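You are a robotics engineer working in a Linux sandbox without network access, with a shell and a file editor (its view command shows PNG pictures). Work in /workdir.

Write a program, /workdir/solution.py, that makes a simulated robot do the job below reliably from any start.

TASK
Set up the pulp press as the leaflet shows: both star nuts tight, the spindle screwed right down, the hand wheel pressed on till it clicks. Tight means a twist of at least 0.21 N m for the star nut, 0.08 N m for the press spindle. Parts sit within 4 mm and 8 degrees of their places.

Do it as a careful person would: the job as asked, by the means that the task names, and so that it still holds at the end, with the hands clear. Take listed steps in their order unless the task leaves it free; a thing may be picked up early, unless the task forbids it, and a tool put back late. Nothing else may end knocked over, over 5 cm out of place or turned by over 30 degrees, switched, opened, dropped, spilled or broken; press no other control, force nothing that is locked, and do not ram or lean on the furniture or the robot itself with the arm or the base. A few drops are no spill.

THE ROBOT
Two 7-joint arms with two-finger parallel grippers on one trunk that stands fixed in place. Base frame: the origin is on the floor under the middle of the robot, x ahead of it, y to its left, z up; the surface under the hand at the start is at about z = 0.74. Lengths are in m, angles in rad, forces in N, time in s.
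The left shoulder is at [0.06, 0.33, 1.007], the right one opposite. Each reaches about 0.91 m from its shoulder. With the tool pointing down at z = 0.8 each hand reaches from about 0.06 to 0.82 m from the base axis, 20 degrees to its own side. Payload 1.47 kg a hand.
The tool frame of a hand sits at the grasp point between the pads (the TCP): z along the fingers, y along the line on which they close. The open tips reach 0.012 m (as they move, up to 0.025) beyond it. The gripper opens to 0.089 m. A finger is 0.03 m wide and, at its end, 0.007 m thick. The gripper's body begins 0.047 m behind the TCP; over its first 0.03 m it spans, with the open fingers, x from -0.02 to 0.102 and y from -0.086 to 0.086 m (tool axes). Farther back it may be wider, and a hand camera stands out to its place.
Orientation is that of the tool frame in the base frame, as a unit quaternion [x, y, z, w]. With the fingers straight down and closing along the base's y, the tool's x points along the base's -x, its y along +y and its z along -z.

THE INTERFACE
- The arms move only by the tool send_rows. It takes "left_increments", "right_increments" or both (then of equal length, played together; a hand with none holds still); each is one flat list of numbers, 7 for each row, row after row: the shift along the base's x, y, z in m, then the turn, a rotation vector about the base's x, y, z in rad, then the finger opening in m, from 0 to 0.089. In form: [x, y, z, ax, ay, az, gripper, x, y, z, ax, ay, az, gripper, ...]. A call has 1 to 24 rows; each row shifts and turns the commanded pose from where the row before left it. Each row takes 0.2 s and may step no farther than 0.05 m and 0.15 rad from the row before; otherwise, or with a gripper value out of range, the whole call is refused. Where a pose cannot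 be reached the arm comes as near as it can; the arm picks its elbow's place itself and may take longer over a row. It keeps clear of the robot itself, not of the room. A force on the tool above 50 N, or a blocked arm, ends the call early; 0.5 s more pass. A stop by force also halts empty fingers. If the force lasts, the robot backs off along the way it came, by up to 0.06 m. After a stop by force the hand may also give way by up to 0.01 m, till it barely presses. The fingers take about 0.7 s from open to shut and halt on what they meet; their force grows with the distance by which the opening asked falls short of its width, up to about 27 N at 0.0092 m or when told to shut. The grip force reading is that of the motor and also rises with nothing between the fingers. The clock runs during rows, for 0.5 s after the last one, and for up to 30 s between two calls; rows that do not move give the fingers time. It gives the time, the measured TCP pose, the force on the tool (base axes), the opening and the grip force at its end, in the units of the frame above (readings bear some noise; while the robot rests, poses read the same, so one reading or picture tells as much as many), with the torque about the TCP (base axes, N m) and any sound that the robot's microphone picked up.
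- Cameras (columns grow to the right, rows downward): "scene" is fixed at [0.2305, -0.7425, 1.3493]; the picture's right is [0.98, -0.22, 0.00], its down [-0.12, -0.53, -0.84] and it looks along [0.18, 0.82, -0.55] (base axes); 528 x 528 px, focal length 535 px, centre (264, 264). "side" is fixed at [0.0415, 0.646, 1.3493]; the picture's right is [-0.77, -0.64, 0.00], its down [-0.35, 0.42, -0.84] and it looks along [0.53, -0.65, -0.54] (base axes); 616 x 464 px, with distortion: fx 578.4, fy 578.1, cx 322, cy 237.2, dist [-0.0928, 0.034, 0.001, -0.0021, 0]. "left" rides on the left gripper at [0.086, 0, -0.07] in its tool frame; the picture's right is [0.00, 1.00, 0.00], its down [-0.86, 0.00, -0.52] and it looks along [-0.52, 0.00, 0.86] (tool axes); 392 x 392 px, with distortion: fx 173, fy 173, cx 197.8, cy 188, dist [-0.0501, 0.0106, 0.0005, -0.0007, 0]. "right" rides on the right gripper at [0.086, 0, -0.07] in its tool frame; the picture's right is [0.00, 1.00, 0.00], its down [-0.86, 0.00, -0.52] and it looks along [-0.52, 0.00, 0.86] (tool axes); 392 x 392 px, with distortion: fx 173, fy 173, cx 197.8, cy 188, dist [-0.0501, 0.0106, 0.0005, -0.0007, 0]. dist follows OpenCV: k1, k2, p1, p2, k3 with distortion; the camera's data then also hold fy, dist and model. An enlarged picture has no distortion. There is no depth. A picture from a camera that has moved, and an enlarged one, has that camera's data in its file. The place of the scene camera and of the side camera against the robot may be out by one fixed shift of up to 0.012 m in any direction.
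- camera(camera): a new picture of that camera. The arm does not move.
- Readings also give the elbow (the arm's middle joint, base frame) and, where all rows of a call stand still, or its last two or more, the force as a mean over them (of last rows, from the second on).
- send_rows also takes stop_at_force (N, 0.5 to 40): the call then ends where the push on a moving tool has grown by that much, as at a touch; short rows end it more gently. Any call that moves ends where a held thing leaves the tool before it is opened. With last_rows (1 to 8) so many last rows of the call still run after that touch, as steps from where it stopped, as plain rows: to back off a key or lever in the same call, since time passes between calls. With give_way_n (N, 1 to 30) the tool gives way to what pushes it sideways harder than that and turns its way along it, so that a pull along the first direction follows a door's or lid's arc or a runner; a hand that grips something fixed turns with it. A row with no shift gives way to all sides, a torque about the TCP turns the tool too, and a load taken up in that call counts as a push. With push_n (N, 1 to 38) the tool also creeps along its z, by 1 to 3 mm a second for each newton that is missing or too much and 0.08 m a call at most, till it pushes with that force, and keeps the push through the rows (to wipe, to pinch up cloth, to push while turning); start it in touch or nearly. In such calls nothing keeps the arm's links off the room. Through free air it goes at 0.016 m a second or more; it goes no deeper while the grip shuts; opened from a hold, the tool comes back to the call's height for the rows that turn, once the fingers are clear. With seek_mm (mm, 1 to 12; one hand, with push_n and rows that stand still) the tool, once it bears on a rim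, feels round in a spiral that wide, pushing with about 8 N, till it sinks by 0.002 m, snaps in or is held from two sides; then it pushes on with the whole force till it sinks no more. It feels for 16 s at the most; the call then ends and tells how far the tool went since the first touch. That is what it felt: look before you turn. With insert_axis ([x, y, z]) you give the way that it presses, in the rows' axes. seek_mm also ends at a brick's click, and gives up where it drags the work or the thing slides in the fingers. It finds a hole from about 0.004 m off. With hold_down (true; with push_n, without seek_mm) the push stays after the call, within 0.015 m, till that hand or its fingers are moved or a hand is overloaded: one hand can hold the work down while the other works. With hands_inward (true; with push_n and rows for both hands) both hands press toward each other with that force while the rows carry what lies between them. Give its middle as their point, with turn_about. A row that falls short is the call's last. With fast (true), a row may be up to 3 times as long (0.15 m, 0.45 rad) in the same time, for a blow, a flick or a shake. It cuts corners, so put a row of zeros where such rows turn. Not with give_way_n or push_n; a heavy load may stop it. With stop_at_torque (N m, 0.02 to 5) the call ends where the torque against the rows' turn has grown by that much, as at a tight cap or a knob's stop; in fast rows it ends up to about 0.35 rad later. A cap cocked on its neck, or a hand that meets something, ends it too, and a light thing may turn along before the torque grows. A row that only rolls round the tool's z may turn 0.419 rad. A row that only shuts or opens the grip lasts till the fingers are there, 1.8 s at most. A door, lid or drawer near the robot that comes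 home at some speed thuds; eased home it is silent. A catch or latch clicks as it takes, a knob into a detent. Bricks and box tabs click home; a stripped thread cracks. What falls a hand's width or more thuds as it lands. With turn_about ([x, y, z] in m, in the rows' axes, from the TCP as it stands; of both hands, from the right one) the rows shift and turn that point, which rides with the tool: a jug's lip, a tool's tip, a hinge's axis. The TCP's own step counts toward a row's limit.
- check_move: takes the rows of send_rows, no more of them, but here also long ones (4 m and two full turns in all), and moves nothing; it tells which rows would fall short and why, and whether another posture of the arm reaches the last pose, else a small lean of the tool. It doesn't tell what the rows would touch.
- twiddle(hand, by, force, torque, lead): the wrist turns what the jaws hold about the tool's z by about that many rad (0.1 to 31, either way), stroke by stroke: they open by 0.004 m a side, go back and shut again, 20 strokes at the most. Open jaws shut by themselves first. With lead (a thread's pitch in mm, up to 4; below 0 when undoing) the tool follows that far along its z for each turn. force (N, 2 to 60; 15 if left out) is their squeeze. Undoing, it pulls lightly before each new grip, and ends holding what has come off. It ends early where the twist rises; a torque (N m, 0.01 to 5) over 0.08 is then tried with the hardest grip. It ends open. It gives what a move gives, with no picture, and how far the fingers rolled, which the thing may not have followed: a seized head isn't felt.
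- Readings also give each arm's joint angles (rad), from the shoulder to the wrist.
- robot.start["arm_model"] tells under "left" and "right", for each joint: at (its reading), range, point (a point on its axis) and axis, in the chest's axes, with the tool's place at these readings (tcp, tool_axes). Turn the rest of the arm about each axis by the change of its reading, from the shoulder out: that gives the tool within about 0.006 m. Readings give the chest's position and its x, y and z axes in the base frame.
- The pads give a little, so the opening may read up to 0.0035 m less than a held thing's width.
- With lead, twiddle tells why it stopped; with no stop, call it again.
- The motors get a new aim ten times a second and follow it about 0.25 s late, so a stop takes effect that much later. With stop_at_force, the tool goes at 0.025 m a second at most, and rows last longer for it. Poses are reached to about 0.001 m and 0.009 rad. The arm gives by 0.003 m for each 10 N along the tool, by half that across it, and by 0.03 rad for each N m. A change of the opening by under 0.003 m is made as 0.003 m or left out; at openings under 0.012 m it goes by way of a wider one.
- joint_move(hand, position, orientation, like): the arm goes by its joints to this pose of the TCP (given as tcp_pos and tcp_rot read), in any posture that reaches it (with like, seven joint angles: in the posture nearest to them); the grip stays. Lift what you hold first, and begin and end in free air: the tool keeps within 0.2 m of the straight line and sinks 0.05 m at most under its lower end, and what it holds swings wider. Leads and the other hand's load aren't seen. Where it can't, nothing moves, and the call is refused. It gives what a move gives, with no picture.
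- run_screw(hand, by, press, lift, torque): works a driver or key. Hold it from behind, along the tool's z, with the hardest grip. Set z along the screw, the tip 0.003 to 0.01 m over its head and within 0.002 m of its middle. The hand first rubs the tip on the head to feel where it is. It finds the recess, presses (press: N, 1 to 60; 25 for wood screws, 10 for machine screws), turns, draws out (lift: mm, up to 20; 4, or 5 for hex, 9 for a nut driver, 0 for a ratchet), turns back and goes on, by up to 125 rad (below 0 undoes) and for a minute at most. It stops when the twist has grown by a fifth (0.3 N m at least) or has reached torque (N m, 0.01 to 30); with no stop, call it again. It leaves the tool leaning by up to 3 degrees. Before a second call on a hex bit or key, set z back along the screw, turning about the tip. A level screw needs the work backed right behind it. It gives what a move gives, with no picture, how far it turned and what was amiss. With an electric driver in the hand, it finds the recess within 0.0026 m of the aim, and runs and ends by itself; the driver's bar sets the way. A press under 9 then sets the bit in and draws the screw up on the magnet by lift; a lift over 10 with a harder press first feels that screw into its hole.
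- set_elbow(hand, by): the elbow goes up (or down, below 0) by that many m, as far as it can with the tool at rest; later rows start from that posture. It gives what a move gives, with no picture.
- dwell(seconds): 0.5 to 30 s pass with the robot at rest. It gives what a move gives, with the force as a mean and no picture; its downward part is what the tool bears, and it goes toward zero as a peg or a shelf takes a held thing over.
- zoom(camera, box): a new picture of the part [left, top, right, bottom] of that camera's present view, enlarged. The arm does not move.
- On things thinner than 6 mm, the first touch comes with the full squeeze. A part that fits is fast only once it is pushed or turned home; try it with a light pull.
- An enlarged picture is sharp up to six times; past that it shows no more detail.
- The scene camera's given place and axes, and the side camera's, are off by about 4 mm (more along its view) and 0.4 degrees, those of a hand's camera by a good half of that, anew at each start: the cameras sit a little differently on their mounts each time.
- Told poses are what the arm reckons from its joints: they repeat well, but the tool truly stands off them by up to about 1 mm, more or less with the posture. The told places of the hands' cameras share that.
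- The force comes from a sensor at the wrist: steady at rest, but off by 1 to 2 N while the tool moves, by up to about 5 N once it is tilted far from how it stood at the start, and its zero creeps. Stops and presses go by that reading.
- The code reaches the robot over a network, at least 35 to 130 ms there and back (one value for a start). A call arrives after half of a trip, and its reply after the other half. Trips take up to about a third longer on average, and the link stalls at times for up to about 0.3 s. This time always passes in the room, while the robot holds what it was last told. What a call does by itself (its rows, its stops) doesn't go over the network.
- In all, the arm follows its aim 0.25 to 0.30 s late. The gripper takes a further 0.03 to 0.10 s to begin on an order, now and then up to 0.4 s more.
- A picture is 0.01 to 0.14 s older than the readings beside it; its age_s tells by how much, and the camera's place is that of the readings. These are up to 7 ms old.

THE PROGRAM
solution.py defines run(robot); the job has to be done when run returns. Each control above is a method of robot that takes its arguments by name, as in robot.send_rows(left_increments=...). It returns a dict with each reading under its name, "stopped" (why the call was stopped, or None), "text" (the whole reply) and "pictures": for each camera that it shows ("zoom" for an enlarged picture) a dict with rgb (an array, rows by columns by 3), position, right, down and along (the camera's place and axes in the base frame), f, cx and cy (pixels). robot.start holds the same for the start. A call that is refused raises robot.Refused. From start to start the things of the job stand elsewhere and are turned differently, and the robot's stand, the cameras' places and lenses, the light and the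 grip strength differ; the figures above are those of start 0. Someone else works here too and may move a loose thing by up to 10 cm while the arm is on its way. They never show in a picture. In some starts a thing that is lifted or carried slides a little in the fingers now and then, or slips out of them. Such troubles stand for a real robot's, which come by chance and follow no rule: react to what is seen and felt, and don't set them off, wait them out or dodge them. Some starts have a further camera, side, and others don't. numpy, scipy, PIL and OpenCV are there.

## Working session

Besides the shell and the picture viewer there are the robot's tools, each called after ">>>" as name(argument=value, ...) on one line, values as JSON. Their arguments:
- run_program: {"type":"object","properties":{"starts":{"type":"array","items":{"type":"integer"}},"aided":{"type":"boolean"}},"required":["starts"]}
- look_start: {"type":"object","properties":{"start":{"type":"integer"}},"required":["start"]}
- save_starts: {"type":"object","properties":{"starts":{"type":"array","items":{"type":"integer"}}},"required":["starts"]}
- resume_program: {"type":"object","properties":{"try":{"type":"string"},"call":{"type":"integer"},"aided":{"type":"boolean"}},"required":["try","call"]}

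Start 0 reads:
time_s: 0.0
left_tcp_pos: [0.4345, 0.1591, 1.0148]
left_tcp_rot: [0.0, 1.0, 0.0, 0.0]
left_force: [0.0, 0.0, 0.0]
left_wrist_torque: [0.0, 0.0, 0.0]
left_gripper_width: 0.0887
left_finger_force: 0.1
left_joint angles: [0.691, -0.227, -0.239, 2.136, -0.056, 1.227, -2.665]
left_elbow: [0.0548, 0.3503, 1.3042]
right_tcp_pos: [0.4233, -0.187, 1.022]
right_tcp_rot: [0.0, 1.0, 0.001, 0.0]
right_force: [0.0, 0.0, 0.0]
right_wrist_torque: [0.0, 0.0, 0.0]
right_gripper_width: 0.0887
right_finger_force: 0.0
right_joint angles: [1.417, -0.497, -0.864, 2.169, -0.382, 1.33, -2.426]
right_elbow: [0.083, -0.4451, 1.281]
chest position: [0.0003, 0.0001, 1.0071]
chest axes: [[1.0, 0.0004, 0.0], [-0.0004, 1.0, 0.0], [0.0, 0.0, 1.0]]
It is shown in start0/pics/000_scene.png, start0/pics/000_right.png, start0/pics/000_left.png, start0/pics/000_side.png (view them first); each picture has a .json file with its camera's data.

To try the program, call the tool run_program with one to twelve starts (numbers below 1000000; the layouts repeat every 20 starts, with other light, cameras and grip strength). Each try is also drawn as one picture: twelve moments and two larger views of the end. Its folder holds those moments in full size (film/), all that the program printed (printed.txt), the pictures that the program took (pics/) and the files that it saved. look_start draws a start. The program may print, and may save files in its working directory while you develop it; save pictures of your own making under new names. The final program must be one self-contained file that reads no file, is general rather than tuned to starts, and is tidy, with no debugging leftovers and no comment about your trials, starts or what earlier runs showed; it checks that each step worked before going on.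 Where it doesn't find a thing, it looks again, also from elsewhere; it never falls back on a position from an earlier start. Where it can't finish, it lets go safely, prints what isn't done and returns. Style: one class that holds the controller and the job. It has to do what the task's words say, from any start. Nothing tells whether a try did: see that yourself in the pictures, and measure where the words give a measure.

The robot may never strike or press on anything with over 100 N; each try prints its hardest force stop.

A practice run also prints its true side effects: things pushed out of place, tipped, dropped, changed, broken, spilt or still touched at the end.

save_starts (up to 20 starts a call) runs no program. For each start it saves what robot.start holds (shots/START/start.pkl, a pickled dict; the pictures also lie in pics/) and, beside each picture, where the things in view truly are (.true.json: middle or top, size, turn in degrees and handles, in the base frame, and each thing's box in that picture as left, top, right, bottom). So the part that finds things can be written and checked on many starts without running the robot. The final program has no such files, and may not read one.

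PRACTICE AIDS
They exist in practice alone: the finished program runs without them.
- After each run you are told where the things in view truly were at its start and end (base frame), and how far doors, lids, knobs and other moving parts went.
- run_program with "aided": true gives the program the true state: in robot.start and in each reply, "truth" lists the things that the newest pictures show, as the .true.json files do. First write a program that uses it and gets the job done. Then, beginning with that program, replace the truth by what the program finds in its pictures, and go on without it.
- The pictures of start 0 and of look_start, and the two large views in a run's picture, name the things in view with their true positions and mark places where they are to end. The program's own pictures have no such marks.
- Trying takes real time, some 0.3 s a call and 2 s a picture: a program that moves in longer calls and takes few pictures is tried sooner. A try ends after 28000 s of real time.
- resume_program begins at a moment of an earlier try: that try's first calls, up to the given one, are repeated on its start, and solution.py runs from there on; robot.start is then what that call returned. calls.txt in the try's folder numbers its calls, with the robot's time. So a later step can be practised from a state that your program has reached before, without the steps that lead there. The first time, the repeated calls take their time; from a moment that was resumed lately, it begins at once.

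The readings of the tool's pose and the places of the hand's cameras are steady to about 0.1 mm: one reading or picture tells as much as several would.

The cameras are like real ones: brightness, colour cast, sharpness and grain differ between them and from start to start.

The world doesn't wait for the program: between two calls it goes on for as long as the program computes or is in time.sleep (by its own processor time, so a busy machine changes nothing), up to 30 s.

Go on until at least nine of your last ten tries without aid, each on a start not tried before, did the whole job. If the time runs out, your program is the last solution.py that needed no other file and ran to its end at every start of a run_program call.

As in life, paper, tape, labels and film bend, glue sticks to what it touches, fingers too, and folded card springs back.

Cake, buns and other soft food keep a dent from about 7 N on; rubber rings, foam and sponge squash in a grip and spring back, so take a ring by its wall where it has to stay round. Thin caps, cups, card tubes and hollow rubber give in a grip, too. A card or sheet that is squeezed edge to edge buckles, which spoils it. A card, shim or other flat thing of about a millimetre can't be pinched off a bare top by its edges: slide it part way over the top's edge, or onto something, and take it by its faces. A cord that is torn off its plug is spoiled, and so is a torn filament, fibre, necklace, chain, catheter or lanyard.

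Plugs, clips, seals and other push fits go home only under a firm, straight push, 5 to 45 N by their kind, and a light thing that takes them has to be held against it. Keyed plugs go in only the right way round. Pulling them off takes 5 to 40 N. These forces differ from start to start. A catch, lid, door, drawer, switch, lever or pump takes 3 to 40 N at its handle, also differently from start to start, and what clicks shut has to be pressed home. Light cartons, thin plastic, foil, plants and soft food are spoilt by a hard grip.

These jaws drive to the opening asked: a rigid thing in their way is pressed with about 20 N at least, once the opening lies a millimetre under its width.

```bash
cd /workdir; ls -laR . | head -60; cat start0/pics/*.json; nproc; python3 -c "import sys,cv2,numpy,scipy;print(sys.version,cv2.__version__,numpy.__version__,scipy.__version__)"
```

```text
.:
total 16
drwxr-xr-x  4 agent agent 4096 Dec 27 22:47 .
drwxr-xr-x 22 root  root  4096 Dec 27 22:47 ..
drwxr-xr-x  2 agent agent 4096 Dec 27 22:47 pics
drwxr-xr-x  3 agent agent 4096 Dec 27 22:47 start0

./pics:
total 8
drwxr-xr-x 2 agent agent 4096 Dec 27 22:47 .
drwxr-xr-x 4 agent agent 4096 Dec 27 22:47 ..

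./start0:
total 12
drwxr-xr-x 3 agent agent 4096 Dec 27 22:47 .
drwxr-xr-x 4 agent agent 4096 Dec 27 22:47 ..
drwxr-xr-x 2 agent agent 4096 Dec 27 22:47 pics

./start0/pics:
total 1420
drwxr-xr-x 2 agent agent   4096 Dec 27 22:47 .
drwxr-xr-x 3 agent agent   4096 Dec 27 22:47 ..
-rw-r--r-- 1 agent agent    270 Jan  1  1970 000_left.json
-rw-r--r-- 1 agent agent 239396 Jan  1  1970 000_left.png
-rw-r--r-- 1 agent agent    274 Jan  1  1970 000_right.json
-rw-r--r-- 1 agent agent 229443 Jan  1  1970 000_right.png
-rw-r--r-- 1 agent agent    199 Jan  1  1970 000_scene.json
-rw-r--r-- 1 agent agent 486046 Jan  1  1970 000_scene.png
-rw-r--r-- 1 agent agent    275 Jan  1  1970 000_side.json
-rw-r--r-- 1 agent agent 464952 Jan  1  1970 000_side.png
{"position": [0.3486, 0.159, 1.0845], "right": [-0.0007, 1.0, 0.0009], "down": [0.8561, 0.0, 0.5168], "along": [0.5168, 0.0011, -0.8561], "f": 173.0, "cx": 197.8, "cy": 188.0, "fy": 173.0, "dist": [-0.0501, 0.0106, 0.0005, -0.0007, 0], "model": "radial", "age_s": 0.024}{"position": [0.3385, -0.1867, 1.0923], "right": [0.0006, 1.0, 0.002], "down": [0.8562, -0.0016, 0.5166], "along": [0.5167, 0.0014, -0.8562], "f": 173.0, "cx": 197.8, "cy": 188.0, "fy": 173.0, "dist": [-0.0501, 0.0106, 0.0005, -0.0007, 0], "model": "radial", "age_s": 0.054}{"position": [0.2305, -0.7425, 1.3493], "right": [0.9757, -0.2192, 0.0], "down": [-0.1199, -0.5336, -0.8372], "along": [0.1836, 0.8168, -0.5469], "f": 534.9, "cx": 264.0, "cy": 264.0, "age_s": 0.041}{"position": [0.0415, 0.646, 1.3493], "right": [-0.7717, -0.6359, 0.0], "down": [-0.3466, 0.4206, -0.8385], "along": [0.5332, -0.6471, -0.5449], "f": 578.4, "cx": 322.0, "cy": 237.2, "fy": 578.1, "dist": [-0.0928, 0.034, 0.001, -0.0021, 0], "model": "radial", "age_s": 0.053}2
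3.13.15 (main, Aug  5 2026, 12:25:43) [GCC 15.3.0] 4.12.0 2.3.5 1.16.1
```

View /workdir/start0/pics/000_scene.png

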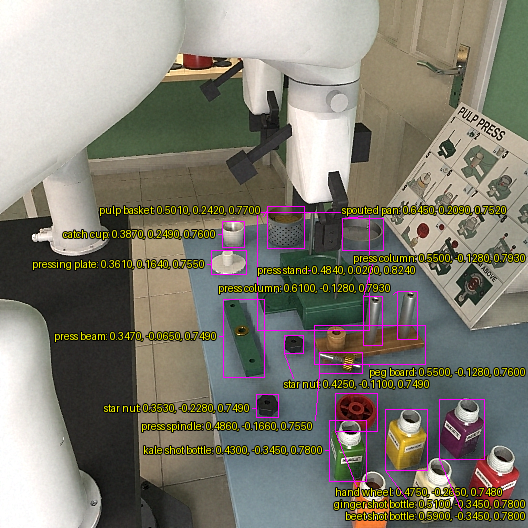

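View /workdir/start0/pics/000_right.png

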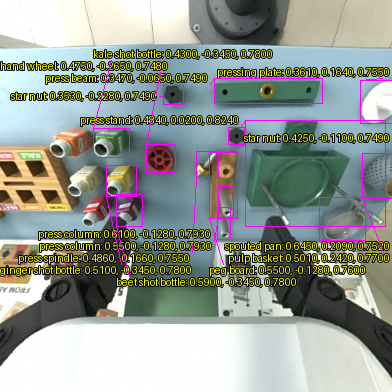

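View /workdir/start0/pics/000_left.png

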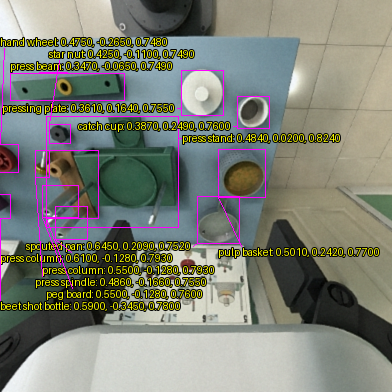

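View /workdir/start0/pics/000_side.png

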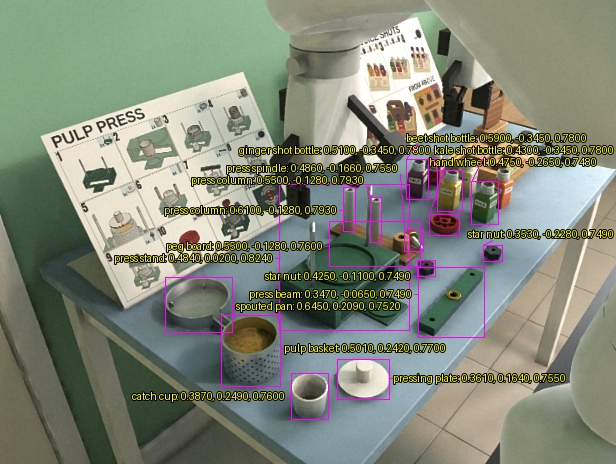

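>>> save_starts(starts=[0,1,2,3,4,5,6,7,8,9,10,11,12,13,14,15,16,17,18,19])

```text
shots/0: start.pkl, pics/000_scene.true.json, pics/000_right.true.json, pics/000_left.true.json, pics/000_side.true.json
shots/1: start.pkl, pics/000_scene.true.json, pics/000_right.true.json, pics/000_left.true.json, pics/000_side.true.json
shots/2: start.pkl, pics/000_scene.true.json, pics/000_right.true.json, pics/000_left.true.json, pics/000_side.true.json
shots/3: start.pkl, pics/000_scene.true.json, pics/000_right.true.json, pics/000_left.true.json, pics/000_side.true.json
shots/4: start.pkl, pics/000_scene.true.json, pics/000_right.true.json, pics/000_left.true.json, pics/000_side.true.json
shots/5: start.pkl, pics/000_scene.true.json, pics/000_right.true.json, pics/000_left.true.json, pics/000_side.true.json
shots/6: start.pkl, pics/000_scene.true.json, pics/000_right.true.json, pics/000_left.true.json, pics/000_side.true.json
shots/7: start.pkl, pics/000_scene.true.json, pics/000_right.true.json, pics/000_left.true.json, pics/000_side.true.json
shots/8: start.pkl, pics/000_scene.true.json, pics/000_right.true.json, pics/000_left.true.json, pics/000_side.true.json
shots/9: start.pkl, pics/000_scene.true.json, pics/000_right.true.json, pics/000_left.true.json, pics/000_side.true.json
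shots/10: start.pkl, pics/000_scene.true.json, pics/000_right.true.json, pics/000_left.true.json, pics/000_side.true.json
shots/11: start.pkl, pics/000_scene.true.json, pics/000_right.true.json, pics/000_left.true.json, pics/000_side.true.json
shots/12: start.pkl, pics/000_scene.true.json, pics/000_right.true.json, pics/000_left.true.json, pics/000_side.true.json
shots/13: start.pkl, pics/000_scene.true.json, pics/000_right.true.json, pics/000_left.true.json, pics/000_side.true.json
shots/14: start.pkl, pics/000_scene.true.json, pics/000_right.true.json, pics/000_left.true.json, pics/000_side.true.json
shots/15: start.pkl, pics/000_scene.true.json, pics/000_right.true.json, pics/000_left.true.json, pics/000_side.true.json
shots/16: start.pkl, pics/000_scene.true.json, pics/000_right.true.json, pics/000_left.true.json, pics/000_side.true.json
shots/17: start.pkl, pics/000_scene.true.json, pics/000_right.true.json, pics/000_left.true.json, pics/000_side.true.json
shots/18: start.pkl, pics/000_scene.true.json, pics/000_right.true.json, pics/000_left.true.json, pics/000_side.true.json
shots/19: start.pkl, pics/000_scene.true.json, pics/000_right.true.json, pics/000_left.true.json, pics/000_side.true.json
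```

```bash
cd /workdir; ls -R shots | head -40; cat shots/0/pics/*scene*.true.json; 
```

```text
shots:
0
1
10
11
12
13
14
15
16
17
18
19
2
3
4
5
6
7
8
9

shots/0:
pics
start.pkl

shots/0/pics:
000_left.json
000_left.png
000_left.true.json
000_right.json
000_right.png
000_right.true.json
000_scene.json
000_scene.png
000_scene.true.json
000_side.json
000_side.png
000_side.true.json

{"time_s": 0.0, "things": [{"name": "press stand", "centre": [0.484, 0.02, 0.824], "size": [0.18, 0.174, 0.168], "yaw": -90.0, "tilt": 0, "foot_top_z": [0.74, 0.908], "box": [257, 212, 369, 330]}, {"name": "catch cup", "centre": [0.387, 0.249, 0.76], "size": [0.048, 0.047, 0.04], "yaw": -96.0, "tilt": 0, "foot_top_z": [0.74, 0.78], "box": [222, 221, 244, 247]}, {"name": "spouted pan", "centre": [0.645, 0.209, 0.752], "size": [0.104, 0.134, 0.024], "yaw": -96.0, "tilt": 0, "foot_top_z": [0.74, 0.764], "box": [342, 218, 383, 250]}, {"name": "pulp basket", "centre": [0.501, 0.242, 0.77], "size": [0.079, 0.079, 0.06], "yaw": -85.0, "tilt": 0, "foot_top_z": [0.74, 0.8], "box": [267, 206, 304, 248]}, {"name": "pressing plate", "centre": [0.361, 0.164, 0.755], "size": [0.072, 0.072, 0.03], "yaw": -86.0, "tilt": 0, "foot_top_z": [0.74, 0.77], "box": [211, 250, 246, 274]}, {"name": "press column", "centre": [0.61, -0.128, 0.793], "size": [0.018, 0.018, 0.086], "yaw": -90.0, "tilt": 0, "foot_top_z": [0.75, 0.836], "box": [397, 291, 417, 339]}, {"name": "press column", "centre": [0.55, -0.128, 0.793], "size": [0.018, 0.018, 0.086], "yaw": -90.0, "tilt": 0, "foot_top_z": [0.75, 0.836], "box": [363, 296, 382, 345]}, {"name": "press beam", "centre": [0.347, -0.065, 0.749], "size": [0.18, 0.028, 0.019], "yaw": 92.0, "tilt": 0, "foot_top_z": [0.74, 0.759], "box": [223, 299, 264, 377]}, {"name": "star nut",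 "centre": [0.425, -0.11, 0.749], "size": [0.031, 0.031, 0.018], "yaw": 92.0, "tilt": 0, "foot_top_z": [0.74, 0.758], "box": [284, 335, 303, 353]}, {"name": "star nut", "centre": [0.353, -0.228, 0.749], "size": [0.031, 0.031, 0.018], "yaw": -113.0, "tilt": 0, "foot_top_z": [0.74, 0.758], "box": [256, 394, 278, 417]}, {"name": "press spindle", "centre": [0.486, -0.166, 0.755], "size": [0.028, 0.028, 0.066], "yaw": -119.0, "tilt": 93, "foot_top_z": [0.734, 0.776], "box": [319, 352, 362, 373]}, {"name": "hand wheel", "centre": [0.475, -0.265, 0.748], "size": [0.057, 0.057, 0.016], "yaw": 28.0, "tilt": 0, "foot_top_z": [0.74, 0.756], "box": [335, 393, 377, 431]}, {"name": "kale shot bottle", "centre": [0.43, -0.345, 0.78], "size": [0.036, 0.036, 0.08], "yaw": -95.0, "tilt": 0, "foot_top_z": [0.74, 0.82], "box": [329, 420, 366, 481]}, {"name": "peg board", "centre": [0.55, -0.128, 0.76], "size": [0.052, 0.176, 0.04], "yaw": -90.0, "tilt": 0, "foot_top_z": [0.74, 0.78], "box": [314, 325, 425, 364]}, {"name": "ginger shot bottle", "centre": [0.51, -0.345, 0.78], "size": [0.036, 0.036, 0.08], "yaw": -85.0, "tilt": 0, "foot_top_z": [0.74, 0.82], "box": [385, 409, 427, 470]}, {"name": "beet shot bottle", "centre": [0.59, -0.345, 0.78], "size": [0.036, 0.036, 0.08], "yaw": -75.0, "tilt": 0, "foot_top_z": [0.74, 0.82], "box": [439, 399, 484, 459]}]}
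```

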